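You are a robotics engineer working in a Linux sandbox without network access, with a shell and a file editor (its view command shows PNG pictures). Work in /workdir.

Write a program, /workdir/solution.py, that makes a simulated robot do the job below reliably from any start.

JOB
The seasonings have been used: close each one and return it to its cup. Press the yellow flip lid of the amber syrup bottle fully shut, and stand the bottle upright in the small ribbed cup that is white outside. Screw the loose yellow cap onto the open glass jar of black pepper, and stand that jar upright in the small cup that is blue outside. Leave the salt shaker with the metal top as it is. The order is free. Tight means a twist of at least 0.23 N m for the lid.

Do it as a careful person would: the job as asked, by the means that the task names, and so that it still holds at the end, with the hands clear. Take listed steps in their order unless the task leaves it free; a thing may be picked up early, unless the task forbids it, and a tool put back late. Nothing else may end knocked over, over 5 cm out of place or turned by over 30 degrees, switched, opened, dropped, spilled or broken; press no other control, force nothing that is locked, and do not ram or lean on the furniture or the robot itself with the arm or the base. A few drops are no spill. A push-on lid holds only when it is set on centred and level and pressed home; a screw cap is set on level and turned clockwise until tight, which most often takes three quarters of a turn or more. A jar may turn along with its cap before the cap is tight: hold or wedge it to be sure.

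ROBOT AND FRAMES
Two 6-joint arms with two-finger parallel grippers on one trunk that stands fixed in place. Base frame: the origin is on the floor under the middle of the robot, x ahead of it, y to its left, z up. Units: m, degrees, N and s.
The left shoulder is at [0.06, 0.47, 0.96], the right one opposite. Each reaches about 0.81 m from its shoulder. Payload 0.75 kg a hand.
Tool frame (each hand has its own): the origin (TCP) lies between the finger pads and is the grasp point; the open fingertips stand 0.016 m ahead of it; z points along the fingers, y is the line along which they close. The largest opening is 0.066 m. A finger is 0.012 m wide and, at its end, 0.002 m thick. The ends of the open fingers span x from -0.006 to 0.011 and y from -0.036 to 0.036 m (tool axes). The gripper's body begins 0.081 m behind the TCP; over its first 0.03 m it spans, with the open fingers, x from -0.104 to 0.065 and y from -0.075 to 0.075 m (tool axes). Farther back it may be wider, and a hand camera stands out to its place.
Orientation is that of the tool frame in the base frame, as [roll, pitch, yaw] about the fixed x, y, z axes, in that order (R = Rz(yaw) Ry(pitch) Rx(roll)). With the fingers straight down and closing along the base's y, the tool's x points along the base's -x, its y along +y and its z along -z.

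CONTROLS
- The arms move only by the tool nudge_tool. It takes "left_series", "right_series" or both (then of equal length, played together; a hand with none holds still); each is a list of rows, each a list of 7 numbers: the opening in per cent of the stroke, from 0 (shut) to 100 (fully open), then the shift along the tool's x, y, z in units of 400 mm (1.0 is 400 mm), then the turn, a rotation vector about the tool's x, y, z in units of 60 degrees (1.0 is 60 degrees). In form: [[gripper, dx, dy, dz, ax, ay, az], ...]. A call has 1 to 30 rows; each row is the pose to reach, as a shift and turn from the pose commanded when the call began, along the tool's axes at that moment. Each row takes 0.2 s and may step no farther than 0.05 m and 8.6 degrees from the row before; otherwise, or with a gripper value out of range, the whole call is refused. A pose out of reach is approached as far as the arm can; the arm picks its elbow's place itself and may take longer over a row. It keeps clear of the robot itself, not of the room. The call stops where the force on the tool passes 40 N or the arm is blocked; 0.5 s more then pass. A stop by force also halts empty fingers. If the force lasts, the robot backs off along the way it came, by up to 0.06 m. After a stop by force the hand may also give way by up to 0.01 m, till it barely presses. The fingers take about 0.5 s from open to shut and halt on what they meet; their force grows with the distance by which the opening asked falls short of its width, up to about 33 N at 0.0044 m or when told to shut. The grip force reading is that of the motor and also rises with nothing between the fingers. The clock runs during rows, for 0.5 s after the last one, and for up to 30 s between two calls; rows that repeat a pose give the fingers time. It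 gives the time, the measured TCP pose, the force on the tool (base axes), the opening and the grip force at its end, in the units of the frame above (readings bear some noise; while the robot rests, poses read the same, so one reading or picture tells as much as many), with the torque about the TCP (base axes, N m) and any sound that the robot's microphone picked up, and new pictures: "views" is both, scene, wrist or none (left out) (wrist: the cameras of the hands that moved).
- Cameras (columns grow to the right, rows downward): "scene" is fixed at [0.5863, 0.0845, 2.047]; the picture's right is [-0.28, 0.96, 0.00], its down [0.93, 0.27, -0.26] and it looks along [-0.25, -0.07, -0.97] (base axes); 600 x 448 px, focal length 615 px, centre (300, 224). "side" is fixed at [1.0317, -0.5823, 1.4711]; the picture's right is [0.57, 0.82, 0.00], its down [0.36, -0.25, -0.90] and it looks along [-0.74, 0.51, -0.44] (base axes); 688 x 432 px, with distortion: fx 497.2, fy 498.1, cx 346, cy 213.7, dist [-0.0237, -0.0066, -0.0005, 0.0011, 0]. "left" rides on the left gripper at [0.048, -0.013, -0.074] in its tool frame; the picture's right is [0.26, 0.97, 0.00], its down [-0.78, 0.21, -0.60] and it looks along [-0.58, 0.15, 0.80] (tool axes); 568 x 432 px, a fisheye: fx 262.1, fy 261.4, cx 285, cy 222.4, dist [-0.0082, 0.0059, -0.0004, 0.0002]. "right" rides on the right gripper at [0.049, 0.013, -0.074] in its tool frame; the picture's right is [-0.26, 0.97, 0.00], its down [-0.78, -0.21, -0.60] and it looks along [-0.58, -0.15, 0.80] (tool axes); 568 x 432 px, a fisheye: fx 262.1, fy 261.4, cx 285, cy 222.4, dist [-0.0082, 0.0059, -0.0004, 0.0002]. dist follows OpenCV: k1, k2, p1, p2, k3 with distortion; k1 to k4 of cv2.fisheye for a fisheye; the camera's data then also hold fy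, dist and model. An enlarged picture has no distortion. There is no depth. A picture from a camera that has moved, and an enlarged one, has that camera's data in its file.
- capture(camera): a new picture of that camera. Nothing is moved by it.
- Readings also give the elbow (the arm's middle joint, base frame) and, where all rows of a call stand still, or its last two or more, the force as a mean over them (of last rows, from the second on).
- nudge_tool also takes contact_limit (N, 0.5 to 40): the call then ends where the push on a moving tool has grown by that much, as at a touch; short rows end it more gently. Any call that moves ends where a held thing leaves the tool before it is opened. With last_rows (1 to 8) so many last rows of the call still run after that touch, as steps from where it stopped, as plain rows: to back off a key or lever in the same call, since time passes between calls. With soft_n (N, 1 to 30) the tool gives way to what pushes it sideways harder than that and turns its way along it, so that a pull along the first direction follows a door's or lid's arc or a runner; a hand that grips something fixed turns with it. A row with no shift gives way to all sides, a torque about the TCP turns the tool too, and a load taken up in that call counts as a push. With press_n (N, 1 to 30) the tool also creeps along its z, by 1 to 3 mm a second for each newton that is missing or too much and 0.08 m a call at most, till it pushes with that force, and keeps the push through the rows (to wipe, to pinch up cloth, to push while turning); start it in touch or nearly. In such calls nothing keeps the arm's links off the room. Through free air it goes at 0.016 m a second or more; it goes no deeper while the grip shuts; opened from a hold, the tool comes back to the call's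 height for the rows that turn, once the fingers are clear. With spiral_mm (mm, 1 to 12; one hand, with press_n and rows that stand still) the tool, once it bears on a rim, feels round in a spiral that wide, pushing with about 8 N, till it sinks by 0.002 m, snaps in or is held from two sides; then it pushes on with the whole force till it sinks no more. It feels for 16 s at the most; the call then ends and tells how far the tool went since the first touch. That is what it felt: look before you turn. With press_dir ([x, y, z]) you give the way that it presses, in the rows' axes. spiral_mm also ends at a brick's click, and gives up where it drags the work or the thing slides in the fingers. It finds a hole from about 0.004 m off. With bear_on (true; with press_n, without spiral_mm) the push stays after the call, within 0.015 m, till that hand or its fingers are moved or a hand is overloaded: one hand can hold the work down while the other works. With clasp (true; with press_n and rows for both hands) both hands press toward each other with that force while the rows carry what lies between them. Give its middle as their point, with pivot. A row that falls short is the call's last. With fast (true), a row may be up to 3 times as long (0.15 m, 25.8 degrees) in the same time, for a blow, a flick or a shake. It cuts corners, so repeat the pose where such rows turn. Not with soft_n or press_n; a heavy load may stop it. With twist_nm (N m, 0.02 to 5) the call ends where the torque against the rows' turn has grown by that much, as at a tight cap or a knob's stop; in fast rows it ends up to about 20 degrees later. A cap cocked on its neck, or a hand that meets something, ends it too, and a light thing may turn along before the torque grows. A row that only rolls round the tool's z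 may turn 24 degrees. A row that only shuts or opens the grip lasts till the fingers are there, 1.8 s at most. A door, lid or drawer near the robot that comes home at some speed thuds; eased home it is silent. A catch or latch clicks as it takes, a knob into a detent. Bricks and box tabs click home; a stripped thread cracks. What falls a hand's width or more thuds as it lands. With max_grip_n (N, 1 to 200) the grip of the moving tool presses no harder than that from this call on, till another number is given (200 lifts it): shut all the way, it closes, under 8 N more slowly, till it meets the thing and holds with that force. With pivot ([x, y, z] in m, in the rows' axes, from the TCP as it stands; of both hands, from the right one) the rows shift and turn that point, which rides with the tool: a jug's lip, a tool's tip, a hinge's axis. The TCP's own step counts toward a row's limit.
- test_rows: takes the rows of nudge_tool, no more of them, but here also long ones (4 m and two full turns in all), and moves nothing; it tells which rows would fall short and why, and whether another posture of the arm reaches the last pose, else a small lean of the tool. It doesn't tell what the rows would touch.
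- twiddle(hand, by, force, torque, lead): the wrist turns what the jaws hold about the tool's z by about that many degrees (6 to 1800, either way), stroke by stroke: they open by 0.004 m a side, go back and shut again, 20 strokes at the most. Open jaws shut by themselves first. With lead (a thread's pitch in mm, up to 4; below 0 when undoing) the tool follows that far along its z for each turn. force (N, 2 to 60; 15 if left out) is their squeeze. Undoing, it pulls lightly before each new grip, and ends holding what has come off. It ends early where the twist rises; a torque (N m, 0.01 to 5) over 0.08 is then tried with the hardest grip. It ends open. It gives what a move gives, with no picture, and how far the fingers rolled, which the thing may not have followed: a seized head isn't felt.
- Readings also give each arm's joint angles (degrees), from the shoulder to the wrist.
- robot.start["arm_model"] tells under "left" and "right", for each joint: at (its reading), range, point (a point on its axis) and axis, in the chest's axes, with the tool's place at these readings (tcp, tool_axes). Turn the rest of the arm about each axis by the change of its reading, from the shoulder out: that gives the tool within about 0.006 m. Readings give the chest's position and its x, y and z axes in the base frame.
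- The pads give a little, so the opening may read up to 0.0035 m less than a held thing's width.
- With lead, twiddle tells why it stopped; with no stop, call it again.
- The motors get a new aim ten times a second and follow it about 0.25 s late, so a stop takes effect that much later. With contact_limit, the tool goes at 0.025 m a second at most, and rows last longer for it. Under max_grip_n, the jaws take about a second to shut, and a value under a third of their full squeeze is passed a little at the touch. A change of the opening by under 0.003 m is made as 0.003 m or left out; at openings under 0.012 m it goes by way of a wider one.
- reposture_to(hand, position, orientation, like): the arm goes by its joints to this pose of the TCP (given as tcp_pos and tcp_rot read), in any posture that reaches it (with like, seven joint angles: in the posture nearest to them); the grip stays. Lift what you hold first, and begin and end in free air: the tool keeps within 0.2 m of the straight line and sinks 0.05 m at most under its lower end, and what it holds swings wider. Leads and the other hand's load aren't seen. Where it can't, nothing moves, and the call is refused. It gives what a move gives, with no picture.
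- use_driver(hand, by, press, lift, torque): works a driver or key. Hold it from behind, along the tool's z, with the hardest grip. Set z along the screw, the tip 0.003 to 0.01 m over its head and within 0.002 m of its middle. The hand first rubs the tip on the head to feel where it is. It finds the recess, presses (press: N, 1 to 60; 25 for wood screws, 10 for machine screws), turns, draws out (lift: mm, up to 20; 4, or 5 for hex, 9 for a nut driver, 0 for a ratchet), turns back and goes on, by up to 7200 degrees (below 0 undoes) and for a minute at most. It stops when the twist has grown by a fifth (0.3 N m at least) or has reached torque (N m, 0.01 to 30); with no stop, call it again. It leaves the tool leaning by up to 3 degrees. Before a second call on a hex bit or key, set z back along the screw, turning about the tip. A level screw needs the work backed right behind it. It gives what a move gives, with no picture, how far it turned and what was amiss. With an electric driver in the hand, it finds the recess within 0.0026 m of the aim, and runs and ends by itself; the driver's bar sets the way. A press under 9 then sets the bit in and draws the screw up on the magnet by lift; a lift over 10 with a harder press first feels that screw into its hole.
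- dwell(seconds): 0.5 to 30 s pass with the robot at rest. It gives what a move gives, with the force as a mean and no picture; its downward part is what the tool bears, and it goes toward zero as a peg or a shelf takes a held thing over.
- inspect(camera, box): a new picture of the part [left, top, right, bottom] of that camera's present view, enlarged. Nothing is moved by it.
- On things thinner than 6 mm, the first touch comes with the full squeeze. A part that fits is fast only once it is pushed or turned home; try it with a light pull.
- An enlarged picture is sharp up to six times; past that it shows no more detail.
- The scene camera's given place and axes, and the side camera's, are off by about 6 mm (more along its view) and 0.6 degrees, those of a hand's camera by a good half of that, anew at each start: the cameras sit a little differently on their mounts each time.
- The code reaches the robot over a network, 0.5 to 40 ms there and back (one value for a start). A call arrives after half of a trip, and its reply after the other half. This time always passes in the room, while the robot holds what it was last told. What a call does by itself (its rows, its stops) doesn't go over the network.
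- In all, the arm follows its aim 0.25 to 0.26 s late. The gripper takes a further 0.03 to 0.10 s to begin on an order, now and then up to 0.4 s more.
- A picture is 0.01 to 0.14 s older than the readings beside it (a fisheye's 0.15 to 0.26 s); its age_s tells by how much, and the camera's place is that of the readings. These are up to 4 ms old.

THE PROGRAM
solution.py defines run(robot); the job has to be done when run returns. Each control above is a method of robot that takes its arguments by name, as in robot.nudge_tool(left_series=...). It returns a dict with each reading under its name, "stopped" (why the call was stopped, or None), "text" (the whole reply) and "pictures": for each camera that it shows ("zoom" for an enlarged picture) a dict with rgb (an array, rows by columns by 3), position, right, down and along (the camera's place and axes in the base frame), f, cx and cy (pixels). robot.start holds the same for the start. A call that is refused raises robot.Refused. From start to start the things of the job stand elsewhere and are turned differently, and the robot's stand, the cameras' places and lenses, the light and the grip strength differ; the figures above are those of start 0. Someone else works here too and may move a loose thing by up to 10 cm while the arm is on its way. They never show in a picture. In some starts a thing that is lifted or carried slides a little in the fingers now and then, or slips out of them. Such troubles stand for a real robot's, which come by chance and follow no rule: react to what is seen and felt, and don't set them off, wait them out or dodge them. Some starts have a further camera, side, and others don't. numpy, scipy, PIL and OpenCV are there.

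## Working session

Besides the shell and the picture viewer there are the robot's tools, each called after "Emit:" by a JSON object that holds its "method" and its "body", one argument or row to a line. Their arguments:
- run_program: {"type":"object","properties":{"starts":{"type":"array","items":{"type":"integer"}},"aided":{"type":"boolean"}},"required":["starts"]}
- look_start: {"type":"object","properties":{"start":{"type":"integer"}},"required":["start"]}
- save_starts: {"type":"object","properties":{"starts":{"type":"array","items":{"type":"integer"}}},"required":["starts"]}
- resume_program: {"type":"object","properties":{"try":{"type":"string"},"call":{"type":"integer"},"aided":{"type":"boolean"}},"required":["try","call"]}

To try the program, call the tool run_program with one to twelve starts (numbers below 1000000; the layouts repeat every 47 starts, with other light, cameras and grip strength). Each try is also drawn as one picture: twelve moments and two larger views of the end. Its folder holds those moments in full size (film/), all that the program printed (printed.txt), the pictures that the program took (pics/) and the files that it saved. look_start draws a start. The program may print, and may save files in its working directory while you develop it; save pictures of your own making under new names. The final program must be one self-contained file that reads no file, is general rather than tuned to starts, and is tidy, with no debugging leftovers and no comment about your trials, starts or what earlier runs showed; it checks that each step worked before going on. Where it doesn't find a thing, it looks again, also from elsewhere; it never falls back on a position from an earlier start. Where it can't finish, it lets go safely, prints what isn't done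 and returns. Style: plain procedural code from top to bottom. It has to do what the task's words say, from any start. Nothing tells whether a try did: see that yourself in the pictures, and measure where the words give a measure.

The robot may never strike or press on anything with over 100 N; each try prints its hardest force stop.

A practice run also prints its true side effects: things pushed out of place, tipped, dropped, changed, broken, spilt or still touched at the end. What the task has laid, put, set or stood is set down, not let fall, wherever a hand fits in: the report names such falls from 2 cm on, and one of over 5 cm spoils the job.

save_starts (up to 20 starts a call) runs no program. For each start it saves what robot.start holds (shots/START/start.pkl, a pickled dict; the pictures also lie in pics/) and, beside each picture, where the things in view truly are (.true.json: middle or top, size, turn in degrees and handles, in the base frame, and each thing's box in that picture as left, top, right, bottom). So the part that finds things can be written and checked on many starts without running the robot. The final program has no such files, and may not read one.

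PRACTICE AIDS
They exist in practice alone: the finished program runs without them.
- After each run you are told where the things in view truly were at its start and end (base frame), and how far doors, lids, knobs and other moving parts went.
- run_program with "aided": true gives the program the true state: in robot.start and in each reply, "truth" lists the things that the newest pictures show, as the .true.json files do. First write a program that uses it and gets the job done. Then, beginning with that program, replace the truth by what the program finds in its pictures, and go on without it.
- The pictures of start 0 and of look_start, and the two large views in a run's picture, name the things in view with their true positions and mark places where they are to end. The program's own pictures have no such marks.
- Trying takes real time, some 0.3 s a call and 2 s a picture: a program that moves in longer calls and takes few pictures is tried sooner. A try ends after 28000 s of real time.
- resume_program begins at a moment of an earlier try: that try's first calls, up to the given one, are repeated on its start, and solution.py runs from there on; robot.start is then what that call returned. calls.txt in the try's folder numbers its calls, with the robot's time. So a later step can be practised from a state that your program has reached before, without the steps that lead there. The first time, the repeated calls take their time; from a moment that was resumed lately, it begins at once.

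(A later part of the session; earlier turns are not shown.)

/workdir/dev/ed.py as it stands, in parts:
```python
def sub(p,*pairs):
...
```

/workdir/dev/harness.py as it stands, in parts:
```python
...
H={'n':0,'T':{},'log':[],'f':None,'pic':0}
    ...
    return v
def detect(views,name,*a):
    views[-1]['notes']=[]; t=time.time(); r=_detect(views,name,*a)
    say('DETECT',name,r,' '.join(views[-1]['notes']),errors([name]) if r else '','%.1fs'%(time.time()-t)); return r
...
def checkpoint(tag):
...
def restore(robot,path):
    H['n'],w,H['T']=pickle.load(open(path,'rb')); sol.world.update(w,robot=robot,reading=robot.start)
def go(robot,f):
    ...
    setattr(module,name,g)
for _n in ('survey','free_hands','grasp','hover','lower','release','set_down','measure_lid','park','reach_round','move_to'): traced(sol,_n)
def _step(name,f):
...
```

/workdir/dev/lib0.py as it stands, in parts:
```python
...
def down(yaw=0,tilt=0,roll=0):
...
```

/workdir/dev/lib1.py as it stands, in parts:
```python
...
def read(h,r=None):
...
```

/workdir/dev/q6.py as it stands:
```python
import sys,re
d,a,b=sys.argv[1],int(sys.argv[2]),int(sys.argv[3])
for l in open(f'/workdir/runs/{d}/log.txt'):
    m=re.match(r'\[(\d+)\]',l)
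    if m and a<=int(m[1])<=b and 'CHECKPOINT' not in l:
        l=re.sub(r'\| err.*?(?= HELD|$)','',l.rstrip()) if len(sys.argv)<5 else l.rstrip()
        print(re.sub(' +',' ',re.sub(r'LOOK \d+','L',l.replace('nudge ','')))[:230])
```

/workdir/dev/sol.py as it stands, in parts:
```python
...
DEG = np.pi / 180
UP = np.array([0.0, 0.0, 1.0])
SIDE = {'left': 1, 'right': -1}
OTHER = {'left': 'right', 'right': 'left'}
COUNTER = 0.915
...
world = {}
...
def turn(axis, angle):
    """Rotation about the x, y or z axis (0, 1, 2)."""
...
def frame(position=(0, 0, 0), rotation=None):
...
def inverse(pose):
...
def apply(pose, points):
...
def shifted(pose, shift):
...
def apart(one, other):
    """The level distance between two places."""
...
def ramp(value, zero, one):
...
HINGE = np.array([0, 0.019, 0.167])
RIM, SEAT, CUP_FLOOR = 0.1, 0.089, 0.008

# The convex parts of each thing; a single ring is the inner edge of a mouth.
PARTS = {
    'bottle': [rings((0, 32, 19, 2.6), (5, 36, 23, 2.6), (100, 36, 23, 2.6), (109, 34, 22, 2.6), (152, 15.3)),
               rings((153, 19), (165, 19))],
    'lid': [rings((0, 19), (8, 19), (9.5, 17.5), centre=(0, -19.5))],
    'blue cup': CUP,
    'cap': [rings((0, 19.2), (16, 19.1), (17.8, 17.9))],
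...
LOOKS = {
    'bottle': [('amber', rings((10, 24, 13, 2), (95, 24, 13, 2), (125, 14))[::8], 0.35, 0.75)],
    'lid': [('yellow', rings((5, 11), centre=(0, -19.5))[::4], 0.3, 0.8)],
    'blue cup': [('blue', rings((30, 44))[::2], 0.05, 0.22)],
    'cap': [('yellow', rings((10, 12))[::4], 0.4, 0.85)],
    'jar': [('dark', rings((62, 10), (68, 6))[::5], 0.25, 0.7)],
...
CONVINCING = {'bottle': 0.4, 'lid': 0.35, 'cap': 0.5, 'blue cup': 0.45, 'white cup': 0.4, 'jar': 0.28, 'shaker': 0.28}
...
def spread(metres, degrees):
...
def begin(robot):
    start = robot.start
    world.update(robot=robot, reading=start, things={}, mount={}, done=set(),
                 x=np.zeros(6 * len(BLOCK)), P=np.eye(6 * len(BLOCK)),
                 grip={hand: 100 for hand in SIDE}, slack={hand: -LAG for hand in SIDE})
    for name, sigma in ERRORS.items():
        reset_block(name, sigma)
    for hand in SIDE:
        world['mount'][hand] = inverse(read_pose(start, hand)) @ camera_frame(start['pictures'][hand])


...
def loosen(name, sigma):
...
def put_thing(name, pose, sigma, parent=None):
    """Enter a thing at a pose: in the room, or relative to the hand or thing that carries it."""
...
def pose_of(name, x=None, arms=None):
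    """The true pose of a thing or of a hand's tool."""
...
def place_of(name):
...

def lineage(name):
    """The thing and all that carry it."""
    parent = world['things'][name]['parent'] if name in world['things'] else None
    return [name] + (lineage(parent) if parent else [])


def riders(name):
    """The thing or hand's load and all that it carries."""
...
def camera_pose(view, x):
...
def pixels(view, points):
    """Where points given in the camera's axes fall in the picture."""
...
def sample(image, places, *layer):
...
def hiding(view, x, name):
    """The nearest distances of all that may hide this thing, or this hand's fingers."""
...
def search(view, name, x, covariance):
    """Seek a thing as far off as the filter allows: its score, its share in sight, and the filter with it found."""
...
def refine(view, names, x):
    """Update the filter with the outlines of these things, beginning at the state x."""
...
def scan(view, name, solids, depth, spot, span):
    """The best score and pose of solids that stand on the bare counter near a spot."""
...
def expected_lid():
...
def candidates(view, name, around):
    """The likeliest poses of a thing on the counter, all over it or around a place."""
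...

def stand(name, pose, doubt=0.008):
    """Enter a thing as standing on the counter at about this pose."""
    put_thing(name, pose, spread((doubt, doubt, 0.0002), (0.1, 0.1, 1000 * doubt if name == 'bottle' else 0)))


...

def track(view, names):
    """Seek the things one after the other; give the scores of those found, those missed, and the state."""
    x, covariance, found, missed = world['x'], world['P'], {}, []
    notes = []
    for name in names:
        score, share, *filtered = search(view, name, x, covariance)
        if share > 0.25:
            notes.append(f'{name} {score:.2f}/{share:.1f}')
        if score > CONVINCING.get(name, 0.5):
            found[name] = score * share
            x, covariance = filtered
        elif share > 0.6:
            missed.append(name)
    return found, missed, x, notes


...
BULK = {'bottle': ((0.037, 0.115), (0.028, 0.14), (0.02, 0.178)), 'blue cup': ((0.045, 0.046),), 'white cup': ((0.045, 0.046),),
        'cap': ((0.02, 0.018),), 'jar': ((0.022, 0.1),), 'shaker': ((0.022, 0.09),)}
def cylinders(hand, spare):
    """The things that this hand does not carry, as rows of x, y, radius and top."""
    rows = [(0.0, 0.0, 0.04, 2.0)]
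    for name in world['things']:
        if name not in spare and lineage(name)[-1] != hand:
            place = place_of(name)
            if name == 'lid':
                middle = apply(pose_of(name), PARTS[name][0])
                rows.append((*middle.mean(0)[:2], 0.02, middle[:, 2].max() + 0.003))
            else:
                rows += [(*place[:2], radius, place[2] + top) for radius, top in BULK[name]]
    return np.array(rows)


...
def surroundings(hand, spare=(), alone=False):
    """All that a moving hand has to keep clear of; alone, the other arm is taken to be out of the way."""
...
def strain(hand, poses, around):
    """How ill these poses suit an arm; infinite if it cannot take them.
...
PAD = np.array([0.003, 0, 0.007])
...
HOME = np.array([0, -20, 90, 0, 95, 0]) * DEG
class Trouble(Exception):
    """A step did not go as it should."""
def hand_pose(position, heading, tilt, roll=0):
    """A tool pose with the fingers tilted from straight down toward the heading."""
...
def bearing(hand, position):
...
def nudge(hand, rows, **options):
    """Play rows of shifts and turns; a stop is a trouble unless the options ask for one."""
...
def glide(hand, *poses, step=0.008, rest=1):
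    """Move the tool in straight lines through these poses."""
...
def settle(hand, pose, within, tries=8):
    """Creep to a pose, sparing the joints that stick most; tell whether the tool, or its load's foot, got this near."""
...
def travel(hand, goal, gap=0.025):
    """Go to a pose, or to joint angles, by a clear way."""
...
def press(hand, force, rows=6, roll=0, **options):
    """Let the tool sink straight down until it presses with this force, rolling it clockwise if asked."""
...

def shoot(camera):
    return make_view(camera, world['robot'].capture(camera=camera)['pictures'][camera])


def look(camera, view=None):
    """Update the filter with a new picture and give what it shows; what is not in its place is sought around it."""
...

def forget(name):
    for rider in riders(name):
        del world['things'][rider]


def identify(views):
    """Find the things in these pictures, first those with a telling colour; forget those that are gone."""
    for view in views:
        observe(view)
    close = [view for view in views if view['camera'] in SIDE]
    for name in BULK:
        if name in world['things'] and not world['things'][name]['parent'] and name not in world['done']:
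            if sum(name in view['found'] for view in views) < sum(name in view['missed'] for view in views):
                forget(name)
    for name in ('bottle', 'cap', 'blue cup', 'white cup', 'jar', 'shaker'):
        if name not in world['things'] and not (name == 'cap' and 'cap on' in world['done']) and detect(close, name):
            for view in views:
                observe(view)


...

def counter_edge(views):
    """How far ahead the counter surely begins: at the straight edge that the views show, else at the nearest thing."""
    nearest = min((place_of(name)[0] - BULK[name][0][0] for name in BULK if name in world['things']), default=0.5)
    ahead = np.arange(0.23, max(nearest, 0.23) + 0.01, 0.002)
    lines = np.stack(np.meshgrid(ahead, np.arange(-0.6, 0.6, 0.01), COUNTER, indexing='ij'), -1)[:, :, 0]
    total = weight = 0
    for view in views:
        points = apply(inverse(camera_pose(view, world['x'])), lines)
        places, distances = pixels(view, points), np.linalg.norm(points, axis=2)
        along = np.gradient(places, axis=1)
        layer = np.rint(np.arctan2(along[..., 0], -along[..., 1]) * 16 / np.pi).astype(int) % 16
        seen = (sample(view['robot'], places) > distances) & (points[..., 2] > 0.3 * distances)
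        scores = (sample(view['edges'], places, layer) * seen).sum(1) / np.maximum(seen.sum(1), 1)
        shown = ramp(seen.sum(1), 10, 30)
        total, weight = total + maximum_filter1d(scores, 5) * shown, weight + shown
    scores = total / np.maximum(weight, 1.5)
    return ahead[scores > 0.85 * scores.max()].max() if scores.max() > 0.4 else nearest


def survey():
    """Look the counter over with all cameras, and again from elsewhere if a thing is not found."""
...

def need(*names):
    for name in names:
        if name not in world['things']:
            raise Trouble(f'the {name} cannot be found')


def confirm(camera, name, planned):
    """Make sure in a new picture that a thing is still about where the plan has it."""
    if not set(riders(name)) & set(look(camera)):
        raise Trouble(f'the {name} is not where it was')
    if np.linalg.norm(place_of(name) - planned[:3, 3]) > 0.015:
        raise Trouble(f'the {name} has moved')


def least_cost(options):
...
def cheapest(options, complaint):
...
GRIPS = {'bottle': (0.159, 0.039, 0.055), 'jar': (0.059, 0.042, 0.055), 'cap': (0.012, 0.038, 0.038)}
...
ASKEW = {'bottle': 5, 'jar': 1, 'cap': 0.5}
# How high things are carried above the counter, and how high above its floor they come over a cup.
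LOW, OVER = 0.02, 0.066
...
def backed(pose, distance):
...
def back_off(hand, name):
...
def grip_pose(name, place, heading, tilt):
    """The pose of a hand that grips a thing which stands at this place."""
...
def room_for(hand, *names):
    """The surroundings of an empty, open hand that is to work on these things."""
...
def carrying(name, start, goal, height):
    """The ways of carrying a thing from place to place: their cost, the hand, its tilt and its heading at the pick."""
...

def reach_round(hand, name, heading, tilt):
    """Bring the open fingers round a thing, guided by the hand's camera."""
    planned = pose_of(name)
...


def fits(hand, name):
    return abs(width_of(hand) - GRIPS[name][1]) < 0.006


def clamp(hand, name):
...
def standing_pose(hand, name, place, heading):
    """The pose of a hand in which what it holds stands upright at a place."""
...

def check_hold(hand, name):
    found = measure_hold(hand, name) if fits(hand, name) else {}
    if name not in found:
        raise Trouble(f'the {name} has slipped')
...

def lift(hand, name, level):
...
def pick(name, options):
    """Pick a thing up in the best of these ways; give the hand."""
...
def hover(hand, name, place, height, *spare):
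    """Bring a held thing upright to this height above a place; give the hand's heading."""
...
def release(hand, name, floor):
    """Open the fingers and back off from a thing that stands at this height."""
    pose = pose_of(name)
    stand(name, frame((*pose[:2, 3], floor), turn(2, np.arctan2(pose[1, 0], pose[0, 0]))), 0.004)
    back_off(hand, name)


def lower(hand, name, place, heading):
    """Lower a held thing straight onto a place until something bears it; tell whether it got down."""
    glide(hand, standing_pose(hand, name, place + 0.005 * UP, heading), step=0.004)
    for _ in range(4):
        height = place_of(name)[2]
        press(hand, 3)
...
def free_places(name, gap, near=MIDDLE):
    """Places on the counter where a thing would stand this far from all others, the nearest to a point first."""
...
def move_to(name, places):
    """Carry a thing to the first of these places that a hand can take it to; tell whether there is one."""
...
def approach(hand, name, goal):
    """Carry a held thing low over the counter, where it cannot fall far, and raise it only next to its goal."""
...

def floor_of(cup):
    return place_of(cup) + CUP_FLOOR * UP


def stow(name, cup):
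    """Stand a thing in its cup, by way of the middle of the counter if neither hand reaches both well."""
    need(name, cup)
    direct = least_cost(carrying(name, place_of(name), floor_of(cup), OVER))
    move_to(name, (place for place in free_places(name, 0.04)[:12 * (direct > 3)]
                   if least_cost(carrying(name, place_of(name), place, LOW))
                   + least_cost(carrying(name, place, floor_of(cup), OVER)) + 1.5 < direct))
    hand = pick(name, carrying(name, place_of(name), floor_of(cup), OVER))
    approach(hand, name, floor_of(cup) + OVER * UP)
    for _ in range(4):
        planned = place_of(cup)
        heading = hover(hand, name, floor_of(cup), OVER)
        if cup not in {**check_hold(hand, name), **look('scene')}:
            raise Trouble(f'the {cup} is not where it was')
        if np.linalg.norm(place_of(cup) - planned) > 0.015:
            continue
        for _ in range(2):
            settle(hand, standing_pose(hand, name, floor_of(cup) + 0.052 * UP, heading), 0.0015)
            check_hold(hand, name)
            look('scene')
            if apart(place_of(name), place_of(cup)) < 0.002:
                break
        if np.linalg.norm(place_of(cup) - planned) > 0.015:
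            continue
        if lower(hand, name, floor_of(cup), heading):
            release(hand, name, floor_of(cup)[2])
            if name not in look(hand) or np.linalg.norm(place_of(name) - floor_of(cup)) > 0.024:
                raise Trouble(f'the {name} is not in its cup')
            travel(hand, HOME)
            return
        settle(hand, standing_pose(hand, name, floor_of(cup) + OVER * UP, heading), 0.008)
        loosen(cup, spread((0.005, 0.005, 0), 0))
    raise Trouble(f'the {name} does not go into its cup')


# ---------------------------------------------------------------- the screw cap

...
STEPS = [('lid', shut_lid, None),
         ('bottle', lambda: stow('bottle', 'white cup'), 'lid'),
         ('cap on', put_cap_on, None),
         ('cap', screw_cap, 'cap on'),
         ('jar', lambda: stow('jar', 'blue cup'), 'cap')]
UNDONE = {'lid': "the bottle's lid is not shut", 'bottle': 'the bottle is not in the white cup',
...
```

```bash
cd /workdir && python - <<'E'
import sys; sys.path.insert(0,'dev')
from ed import sub
sub('a_model.py',
('''def lineage(name):''','''def lean_of(name):
    return np.arccos(min(pose_of(name)[2, 2], 1))


def lineage(name):'''),
("RIM, SEAT, CUP_FLOOR = 0.1, 0.089, 0.008\n","RIM, SEAT, CUP_FLOOR = 0.1, 0.089, 0.008\nCUP_OF = {'bottle': 'white cup', 'jar': 'blue cup'}\n"))
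sub('b_vision.py',
(("def stand(name","def track"),'''def heel_of(name):
    """The point of its bottom edge on which a fallen thing rests."""
    return np.array([0, PARTS[name][0][:, 1].min(), 0])


def fallen_candidates(view, name):
    """The likeliest poses of a thing that has fallen: lying on the counter, or standing or leaning in its cup."""
    colour, probes = LOOKS[name][0][:2]
    heel, depth = heel_of(name), hiding(view, world['x'], name)
    grid = np.stack(np.meshgrid(np.arange(world['edge'], 0.74, 0.004), np.arange(-0.7, 0.7, 0.004), COUNTER - heel[1]), -1)[:, :, 0]
    points = apply(inverse(camera_pose(view, world['x'])), grid)
    places = pixels(view, points)
    shown = cv2.blur(sample(view[colour], places) * (sample(depth, places) > np.linalg.norm(points, axis=2)), (7, 7))
    peaks = (shown > 0.4) & (shown == cv2.dilate(shown, np.ones((9, 9))))
    lying = frame(rotation=turn(0, 90 * DEG)) @ frame(-probes.mean(0) * UP)
    spots = [frame(point) @ frame(rotation=turn(2, yaw)) @ lying
             for point in grid[peaks][np.argsort(-shown[peaks])[:20]] for yaw in np.arange(30) * 12 * DEG]
    if CUP_OF.get(name) in world['things']:
        floor = place_of(CUP_OF[name]) + CUP_FLOOR * UP
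        for yaw in np.arange(24) * 15 * DEG:
            spots.append(frame(floor, turn(2, yaw)))
            spots += [frame(floor, turn(2, yaw)) @ frame((0, 0.038 * np.tan(lean) - 0.041, 0), turn(0, lean)) @ frame(-heel)
                      for lean in np.array([18, 30, 42, 54]) * DEG]
    solids = PARTS[name] + [PARTS['cap'][0] + SEAT * UP] * (name == 'jar')
    hits = sorted((scan(view, name, solids, depth, spot, 0.016) for spot in spots), key=lambda hit: -hit[0])
    return [pose for score, pose in hits[:3] if score > 0.4 * CONVINCING[name]]


def stand(name, pose, doubt=0.008):
    """Enter a thing as resting at about this pose, with what sits on it."""
    upward = pose[2, :3] ** 2
    put_thing(name, pose, spread(0.0002 + doubt * (1 - upward), 0.1 + 1000 * doubt * upward * (1, 1, name == 'bottle')))
    if name == 'jar' and 'cap on' in world['done'] and 'cap' not in world['things']:
        put_thing('cap', frame(SEAT * UP), spread((0.0005, 0.0005, 0.002), 1), 'jar')


def detect(views, name, around=None, fallen=False):
    """Seek a thing in these pictures and enter it where they agree that it is; tell whether they do."""
    before = dict(world['things']), world['x'].copy(), world['P'].copy()
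    best = 0.06, None, None
    trials = [(view, pose) for view in views for pose in candidates(view, name, around) + (fallen_candidates(view, name) if fallen else [])]
    for view, pose in trials:
        stand(name, pose)
        results = [(CONVINCING[part], *search(each, part, world['x'], world['P'])[:2])
                   for each in views for part in riders(name) if part != 'lid']
        votes = sum((score - convincing - 0.05) * ramp(share, 0.45, 0.85) for convincing, score, share in results)
        views[-1]['notes'].append(f'?{name}@{pose[0, 3]:.2f},{pose[1, 3]:.2f},{np.arccos(min(pose[2,2],1))/DEG:.0f}={votes:.2f}')
        if votes > best[0]:
            best = votes, view, pose
    world['things'], world['x'], world['P'] = before
    _, view, pose = best
    if view is None:
        return False
    stand(name, pose)
    x = search(view, name, world['x'], world['P'])[2]
    loosen(name, spread(0.1 * (pose[2, :3] ** 2 < 0.01), 0))
    if name == 'bottle' and 'lid' not in world['things']:
        put_thing('lid', expected_lid(), spread(0.0002, (4, 0.1, 0.1)), 'bottle')
    refine(view, riders(name), x)
    return True


'''))
sub('c_motion.py',
(("            place = place_of(name)\n","    return np.array(rows)"),'''            pose = pose_of(name)
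            if name == 'lid':
                points = apply(pose, PARTS[name][0])
                rows.append((*points.mean(0)[:2], 0.02, points[:, 2].max() + 0.003))
                continue
            lying = np.sin(lean_of(name))
            for radius, top in BULK[name]:
                along = apply(pose, np.outer(np.linspace(top, 0, 1 + int(4.5 * lying)), UP))
                rows += [(x, y, radius, z + lying * radius) for x, y, z in along]
'''))
sub('d_task.py',
("and detect(close, name):","and detect(close, name, fallen=name in world['lost']):"),
('''def forget(name):
''','''def forget(name):
    world['lost'] |= {name} & set(GRIPS)
'''),
('''def counter_edge(views):''','''def look_on(hand, place):
    """Look at a place with a free hand, from as near as it can come; give what the picture shows."""
    around, options = surroundings(hand), []
    around['other'] = around['other'][0], around['other'][1] + 0.04
    for distance in np.arange(0.15, 0.5, 0.05):
        for heading in bearing(hand, place) + np.array([-30, 0, 30]) * DEG:
            pose = hand_pose((*(place - distance * turn(2, heading)[:, 0])[:2], 1.18), heading, 20 * DEG)
            options.append((strain(hand, [pose], around) + 10 * distance, pose))
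    travel(hand, *cheapest(options, f'the {hand} hand has nowhere to look from'))
    return look(hand)


def counter_edge(views):'''),
(("def need(","def confirm"),''))
sub('a_model.py',("done=set(),","done=set(), lost=set(), edge=0.26,"))
sub('f_carry.py',
(("def reach_round","def fits"),'''def aim_at(name, heading, tilt):
    """The pose of a hand that grips a thing as it now stands or lies."""
    return grip_pose(name, apply(pose_of(name), GRIPS[name][0] * UP) - GRIPS[name][0] * UP, heading, tilt)


def reach_round(hand, name, heading, tilt):
    """Bring the open fingers round a thing, guided by the hand's camera."""
    planned = pose_of(name)
    travel(hand, backed(aim_at(name, heading, tilt), GRIPS[name][2]))
    for back, within in ((0.025, 0.004), (0, 0.002)):
        confirm(hand, name, planned)
        settle(hand, backed(aim_at(name, heading, tilt), back), within)
    confirm(hand, name, planned)


'''),
(("def floor_of",None),'''def floor_of(cup):
    return place_of(cup) + CUP_FLOOR * UP


def in_cup(name):
    return CUP_OF[name] in world['things'] and apart(place_of(name), place_of(CUP_OF[name])) < 0.03


def raising(name, top, place, heading, tilt):
    """The arc on which a hand raises the top of a fallen thing until the thing hangs just above a place."""
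    start = aim_at(top, heading, tilt)
    height = (inverse(pose_of(name)) @ pose_of(top))[2, 3] + 0.008
    way = grip_pose(top, place + height * UP, heading, tilt)[:3, 3] - start[:3, 3]
    return [shifted(start, way * (1 - np.cos(angle), 1 - np.cos(angle), np.sin(angle))) for angle in np.linspace(0, 90 * DEG, 7)]


def stand_up(name):
    """Stand a fallen thing up: held lightly by its top, it swings upright between the pads."""
    top = 'cap' if name == 'jar' and 'cap on' in world['done'] else name
    heel = apply(pose_of(name), heel_of(name))
    places = [floor_of(CUP_OF[name])] if heel[2] > COUNTER + CUP_FLOOR / 2 else free_places(name, 0.025, heel)[:80:2]
    along, options = np.arctan2(pose_of(name)[1, 2], pose_of(name)[0, 2]), []
    for hand in SIDE:
        around = dict(room_for(hand, name), elbow=60 * DEG)
        for heading in (along, along + np.pi):
            for tilt in np.arange(0, 41, 10) * DEG:
                start = backed(aim_at(top, heading, tilt), GRIPS[top][2])
                for place in places if strain(hand, [start], around) < np.inf else ():
                    cost = strain(hand, [start, *raising(name, top, place, heading, tilt)[::3]], around)
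                    options.append((cost + 25 * apart(place, heel), hand, heading, tilt, place))
    hand, heading, tilt, place = cheapest(options, f'neither hand can stand the {name} up')
    reach_round(hand, top, heading, tilt)
    arc = raising(name, top, place, heading, tilt)
    try:
        limit_grip(hand, LIGHT_GRIP[name])
        clamp(hand, top)
        glide(hand, *arc[1:], step=0.005, rest=4)
        press(hand, 3, 8)
    finally:
        limit_grip(hand, 200)
    below = apply(pose_of(hand), PAD) * (1, 1, 0) + place * UP
    stand(name, frame(below, turn(2, along + np.pi / 2)))
    back_off(hand, top)
    confirm(hand, name, pose_of(name))
    travel(hand, HOME)


def need(*names):
    """Make sure that these things are known and upright."""
    look('scene')
    for name in names:
        if name not in world['things']:
            raise Trouble(f'the {name} cannot be found')
        if name in LIGHT_GRIP and lean_of(name) > 10 * DEG:
            stand_up(name)


def lower_into_cup(hand, name, cup):
    """Centre a held thing over its cup and lower it; tell whether it got down."""
    planned, watching = place_of(cup), False
    heading = hover(hand, name, floor_of(cup), OVER)
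    for _ in range(3):
        seen = {**check_hold(hand, name), **look('scene')}
        if cup not in seen:
            seen, watching = look(OTHER[hand]) if watching else look_on(OTHER[hand], planned), True
        if cup not in seen:
            raise Trouble(f'the {cup} is not where it was')
        if apart(place_of(cup), planned) > 0.015:
            return False
        if place_of(name)[2] < floor_of(cup)[2] + 0.058 and apart(place_of(name), place_of(cup)) < 0.002:
            break
        settle(hand, standing_pose(hand, name, floor_of(cup) + 0.052 * UP, heading), 0.0015)
    if lower(hand, name, floor_of(cup), heading):
        return True
    lift(hand, name, floor_of(cup)[2] + OVER)
    loosen(cup, spread((0.005, 0.005, 0), 0))
    return False


def stow(name):
    """Stand a thing in its cup, by way of the middle of the counter if neither hand reaches both well."""
    cup = CUP_OF[name]
    need(name, cup)
    if in_cup(name):
        return
    direct = least_cost(carrying(name, place_of(name), floor_of(cup), OVER))
    move_to(name, (place for place in free_places(name, 0.04)[:12 * (direct > 3)]
                   if least_cost(carrying(name, place_of(name), place, LOW))
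                   + least_cost(carrying(name, place, floor_of(cup), OVER)) + 1.5 < direct))
    hand = pick(name, carrying(name, place_of(name), floor_of(cup), OVER))
    approach(hand, name, floor_of(cup) + OVER * UP)
    if not any(lower_into_cup(hand, name, cup) for _ in range(4)):
        raise Trouble(f'the {name} does not go into its cup')
    release(hand, name, floor_of(cup)[2])
    confirm(hand, name, pose_of(name))
    for each in (hand, OTHER[hand]):
        travel(each, HOME)
    look('scene')
    if not in_cup(name):
        raise Trouble(f'the {name} is not in its cup')
'''),
("""# How high things are carried""","""# The squeeze under which a thing that is held by its top swings freely (N).
LIGHT_GRIP = {'bottle': 9, 'jar': 4}
# How high things are carried"""),
("            check_hold(hand, name)\n            return lift","            check_hold(hand, name)\n            look('scene')\n            return lift"))
sub('c_motion.py',
('''def shoot(camera):''','''def limit_grip(hand, force):
    nudge(hand, [np.zeros(6)], max_grip_n=force)


def shoot(camera):'''))
sub('h_run.py',("stow('bottle', 'white cup')","stow('bottle')"),("stow('jar', 'blue cup')","stow('jar')"))
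s=open('dev/harness.py').read()
s=s.replace("def detect(views,name,*a):","def detect(views,name,*a,**k):").replace("_detect(views,name,*a)","_detect(views,name,*a,**k)").replace("'reach_round','move_to')","'reach_round','move_to','stand_up','look_on')")
s=s.replace("sol.world.update(w,robot=robot,reading=robot.start)","sol.world.update({'lost':set(),**w},robot=robot,reading=robot.start)")
open('dev/harness.py','w').write(s)
E
bash dev/build.sh; python dev/mock.py 0 6 41
cat > dev/exp.py <<'E'
import harness,sol
from sol import *
def f(robot):
    harness.restore(robot,'/workdir/runs/023_start15/cp_jar_161.pkl'); harness.H['n']=175
    forget('jar')
    survey()
    harness.checkpoint('lying_%d'%harness.H['n'])
    stow('jar')
E
```

```text
0 1.4 [bottle r50] 0.9 0.0 0.1 [jar l30] 0.0 0.0 2.4 [cap l0] 0.3 2.1 0.0 hold r@0.38,0.16 1.8 0.3 [jar l30] 1.3 1.1 1.3 4s
6 1.4 [bottle r90] 2.3 0.0 0.1 [jar l30] 0.0 0.0 2.2 [cap l0] 0.0 1.7 0.0 hold r@0.38,0.16 1.8 0.3 [jar l30] 1.3 0.6 1.3 4s
41 3.6 [bottle l60] 1.5 0.2 [bottle r50] 0.7 0.0 0.0 [jar l30] 0.0 0.0 2.0 [cap l0] 0.0 2.3 0.0 hold r@0.35,0.14 1.6 0.4 [jar l30] 1.3 0.5 1.3 5s
```

Emit:
{"method": "resume_program", "body": {
  "try": "023_start15",
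  "call": 175,
  "aided": true
}}

```text
start 15: the program ran to its end; ended at 378 s after 21 calls; force stops 0; side effects: spice tipped; picture: runs/030_start15/film.png
truly, at the start (base frame, m): cane syrup bottle flip lid middle [0.517, -0.245, 1.102], turned to 80.0 degrees (shut 0.0, open 150.0); cane syrup bottle middle [0.507, -0.229, 0.998], turned -150.0 degrees; fat dish top [0.381, -0.247, 0.923], turned -102.0 degrees; spice jar middle [0.5, -0.119, 0.965], turned 19.0 degrees; ramekin top [0.434, 0.164, 0.923], turned -99.0 degrees; salt shaker middle [0.5, -0.534, 0.959], turned -90.0 degrees; drippings dish middle [0.381, -0.247, 0.938], turned -102.0 degrees; ramekin middle [0.434, 0.164, 0.938], turned -99.0 degrees
truly, at the end (base frame, m): cane syrup bottle flip lid middle [0.38, -0.244, 1.094], turned to -0.0 degrees (shut 0.0, open 150.0); cane syrup bottle middle [0.381, -0.244, 1.006], turned -145.0 degrees; fat dish top [0.381, -0.247, 0.923], turned -102.0 degrees; spice jar middle [0.428, -0.003, 0.937], turned -89.0 degrees; ramekin top [0.434, 0.164, 0.923], turned -99.0 degrees; lid middle [0.473, -0.003, 0.937], turned -90.0 degrees; ramekin middle [0.434, 0.164, 0.938], turned -99.0 degrees; drippings dish middle [0.381, -0.247, 0.938], turned -102.0 degrees; sealed bacon pack middle [0.897, 0.142, 0.981]
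truly, parts that move: cane syrup bottle flip lid turns from 0 (shut) to 150 (open) degrees: 80 at the start, -0 to 80 on the way, -0 at the end
Traceback (most recent call last):
  File "/workdir/dev/harness.py", line 87, in g
    say('>>',name,*[x if isinstance(x,str) else '%.0f'%(x/DEG) for x in a if isinstance(x,(str,float))]); r=f(*a,**k)
                                                                                                            ~^^^^^^^^
  File "/workdir/dev/sol.py", line 1241, in reach_round
    confirm(hand, name, planned)
    ~~~~~~~^^^^^^^^^^^^^^^^^^^^^
  File "/workdir/dev/sol.py", line 1083, in confirm
    raise Trouble(f'the {name} is not where it was')
sol.Trouble: the cap is not where it was
```

```bash
cd /workdir && python dev/q6.py 030_start15 192 230 x | cut -c1-400; ls runs/030_start15/ | tail -8; cat dev/mo.py
```

```text
[192] r 5 (341.5 -473.9 1174.4) F (11 2 9) Mz -0.05 j6 0 w66.0
[192] L scene bottle .89/.4 lid .55/.7 blue .86/1.0 white .54/.4 shaker .26/.5 | err bo(4.1 -0.2) bl(2.6 -0.4) wh(4.7 -0.5) sh(5.6 0.0)
[192] L left left .95/1.0 blue .83/1.0 | err bo(4.1 -0.2) bl(2.6 -0.4) wh(4.7 -0.5) sh(5.6 0.0)
[192] L left left .85/1.0 blue .86/1.0 | err bo(4.1 -0.2) bl(2.6 -0.4) wh(4.7 -0.5) sh(5.6 0.0)
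[192] L left left .89/1.0 blue .88/1.0 white .52/.5 | err bo(4.1 -0.2) bl(2.6 -0.4) wh(4.7 -0.5) sh(5.6 0.0)
[192] L right right .91/1.0 bottle .85/.5 lid .58/.5 white .36/.5 shaker .57/1.0 | err bo(4.1 -0.2) bl(2.6 -0.3) wh(4.8 -0.5) sh(5.8 -0.1)
[192] L right right .88/1.0 bottle .67/.4 lid .42/.9 | err bo(4.0 -0.3) bl(2.5 -0.4) wh(4.7 -0.6) sh(5.9 -0.5)
[192] L right right .84/1.0 bottle .92/.5 lid .71/.9 blue .95/.4 white .70/.3 shaker .71/.5 | err bo(4.0 -0.3) bl(2.4 -0.6) wh(4.6 -0.7) sh(6.0 -1.0)
[192] DETECT jar True ?jar@0.43,0.08,0=-0.64 ?jar@0.31,0.56,0=0.00 ?jar@0.46,0.16,42=-0.48 ?jar@0.45,0.12,54=-0.63 ?jar@0.43,0.14,42=-0.83 ?jar@0.76,0.24,0=-0.40 ?jar@0.76,-0.24,0=-0.26 ?jar@0.74,-0.21,90=-0.25 ?jar@0.74,-0.21,90=
[192] L scene bottle .83/.4 lid .57/.7 blue .86/1.0 cap .03/.4 jar .58/.8 white .57/.4 shaker .26/.5 | err bo(4.0 -0.3) bl(2.3 -0.6) wh(4.6 -0.7) sh(6.0 -1.0) ja(-22.0 -2.5) HELD jar(24 -0 -1) tilt 90/90
[192] L left left .95/1.0 blue .83/1.0 jar .40/.9 | err bo(4.0 -0.3) bl(2.3 -0.6) wh(4.6 -0.7) sh(6.1 -1.0) ja(-21.9 -2.7) HELD jar(24 -0 -1) tilt 90/90
[192] L left left .85/1.0 blue .88/1.0 cap .02/.4 jar .38/.9 | err bo(4.0 -0.3) bl(2.3 -0.6) wh(4.6 -0.7) sh(6.1 -0.9) ja(-21.9 -2.9) HELD jar(24 -0 -1) tilt 90/90
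[192] L left left .89/1.0 blue .88/1.0 jar .61/.9 white .52/.5 | err bo(4.0 -0.3) bl(2.3 -0.5) wh(4.6 -0.7) sh(6.1 -0.9) ja(-22.0 -2.8) HELD jar(24 -0 -1) tilt 90/90
[192] L right right .91/1.0 bottle .83/.5 lid .33/.5 jar .23/.4 white .46/.5 shaker .57/1.0 | err bo(4.0 -0.3) bl(2.3 -0.6) wh(4.6 -0.8) sh(6.2 -1.1) ja(-21.9 -2.9) HELD jar(24 -0 -1) tilt 90/90
[192] L right right .87/1.0 bottle .67/.4 lid .43/.9 cap .02/.3 jar .49/.9 | err bo(4.0 -0.3) bl(2.3 -0.6) wh(4.6 -0.8) sh(6.2 -1.2) ja(-22.2 -2.8) HELD jar(24 -0 -1) tilt 90/90
[192] L right right .84/1.0 bottle .94/.5 lid .70/.9 blue .96/.5 cap .01/.4 jar .53/.9 white .69/.3 shaker .73/.5 | err bo(4.0 -0.3) bl(2.2 -0.7) wh(4.6 -0.9) sh(6.2 -1.3) ja(-22.3 -2.7) HELD jar(24 -0 -1) tilt 90/90
[193] L scene bottle .82/.4 lid .62/.8 blue .86/1.0 cap .02/.4 jar .60/.8 white .57/.4 shaker .25/.5 | err bo(4.0 -0.3) bl(2.2 -0.7) wh(4.5 -0.8) sh(6.2 -1.3) ja(-22.3 -2.7) HELD jar(24 -0 -1) tilt 90/90
[193] >> stand_up jar
[193] >> reach_round right cap 2 40
[194] r 24 (517.9 -141.9 1032.9) F (-15 -15 -5) Mz -0.08 j6 50 w66.0
[195] r 8 (478.8 -2.9 967.7) F (-13 -20 -4) Mz -0.17 j6 65 w66.0
[196] L right right .93/1.0 cap .01/.4 jar .57/.4 | err bo(3.9 -0.3) bl(2.2 -0.7) wh(4.5 -0.9) sh(6.2 -1.3) ja(-22.3 -2.8) HELD jar(24 -0 -1) tilt 90/90 HELD cap(27 1 -1) tilt 90/90
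[196] Traceback (most recent call last):
o_186_right.jpg
o_188_right.jpg
o_190_right.jpg
o_193_scene.jpg
o_196_right.jpg
pics
printed.txt
solution.py
import sys,cv2,numpy as np
# usage: mo.py out cols width files...
out,cols,w=sys.argv[1],int(sys.argv[2]),int(sys.argv[3])
ims=[]
for f in sys.argv[4:]:
    im=cv2.imread(f); h=int(w*0.76)
    s=min(w/im.shape[1],h/im.shape[0]); im=cv2.resize(im,None,fx=s,fy=s,interpolation=cv2.INTER_AREA if s<1 else cv2.INTER_CUBIC)
    c=np.zeros((h,w,3),np.uint8); c[:im.shape[0],:im.shape[1]]=im[:h,:w]
    cv2.putText(c,'/'.join(f.split('/')[-3:]).replace('/pics','').replace('.png','')[-30:],(3,14),0,0.45,(0,255,0),1)
    ims.append(c)
while len(ims)%cols: ims.append(np.zeros_like(ims[0]))
cv2.imwrite(out,np.vstack([np.hstack(ims[i:i+cols]) for i in range(0,len(ims),cols)]))
```

```bash
cd /workdir && grep DETECT runs/030_start15/log.txt | tr ' ' '\n' | grep -E '=-?0\.[0-3]|=[0-9]' | tr '\n' ' '; cd runs/030_start15; python ../../dev/mo.py /tmp/a.jpg 2 620 o_182_left.jpg o_190_right.jpg o_193_scene.jpg o_196_right.jpg
```

```text
?jar@0.31,0.56,0=0.00 ?jar@0.76,-0.24,0=-0.26 ?jar@0.74,-0.21,90=-0.25 ?jar@0.74,-0.21,90=-0.25 ?jar@0.73,-0.35,90=-0.29 ?jar@0.41,-0.01,90=1.24 ?jar@0.41,0.00,90=1.17 ?jar@0.77,0.20,90=-0.27 ?jar@0.32,-0.50,0=0.00 ?jar@0.32,-0.54,0=0.00 ?jar@0.73,-0.37,90=-0.32 ?jar@0.73,-0.37,90=-0.26 ?jar@0.73,-0.37,90=-0.32 ?jar@0.31,-0.10,0=-0.19 ?jar@0.73,-0.38,90=-0.35 ?jar@0.73,-0.39,90=-0.36 ?jar@0.73,-0.39,90=-0.36 ?jar@0.73,-0.74,90=0.00 ?jar@0.73,-0.74,90=0.00 ?jar@0.73,-0.64,90=-0.01 
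```

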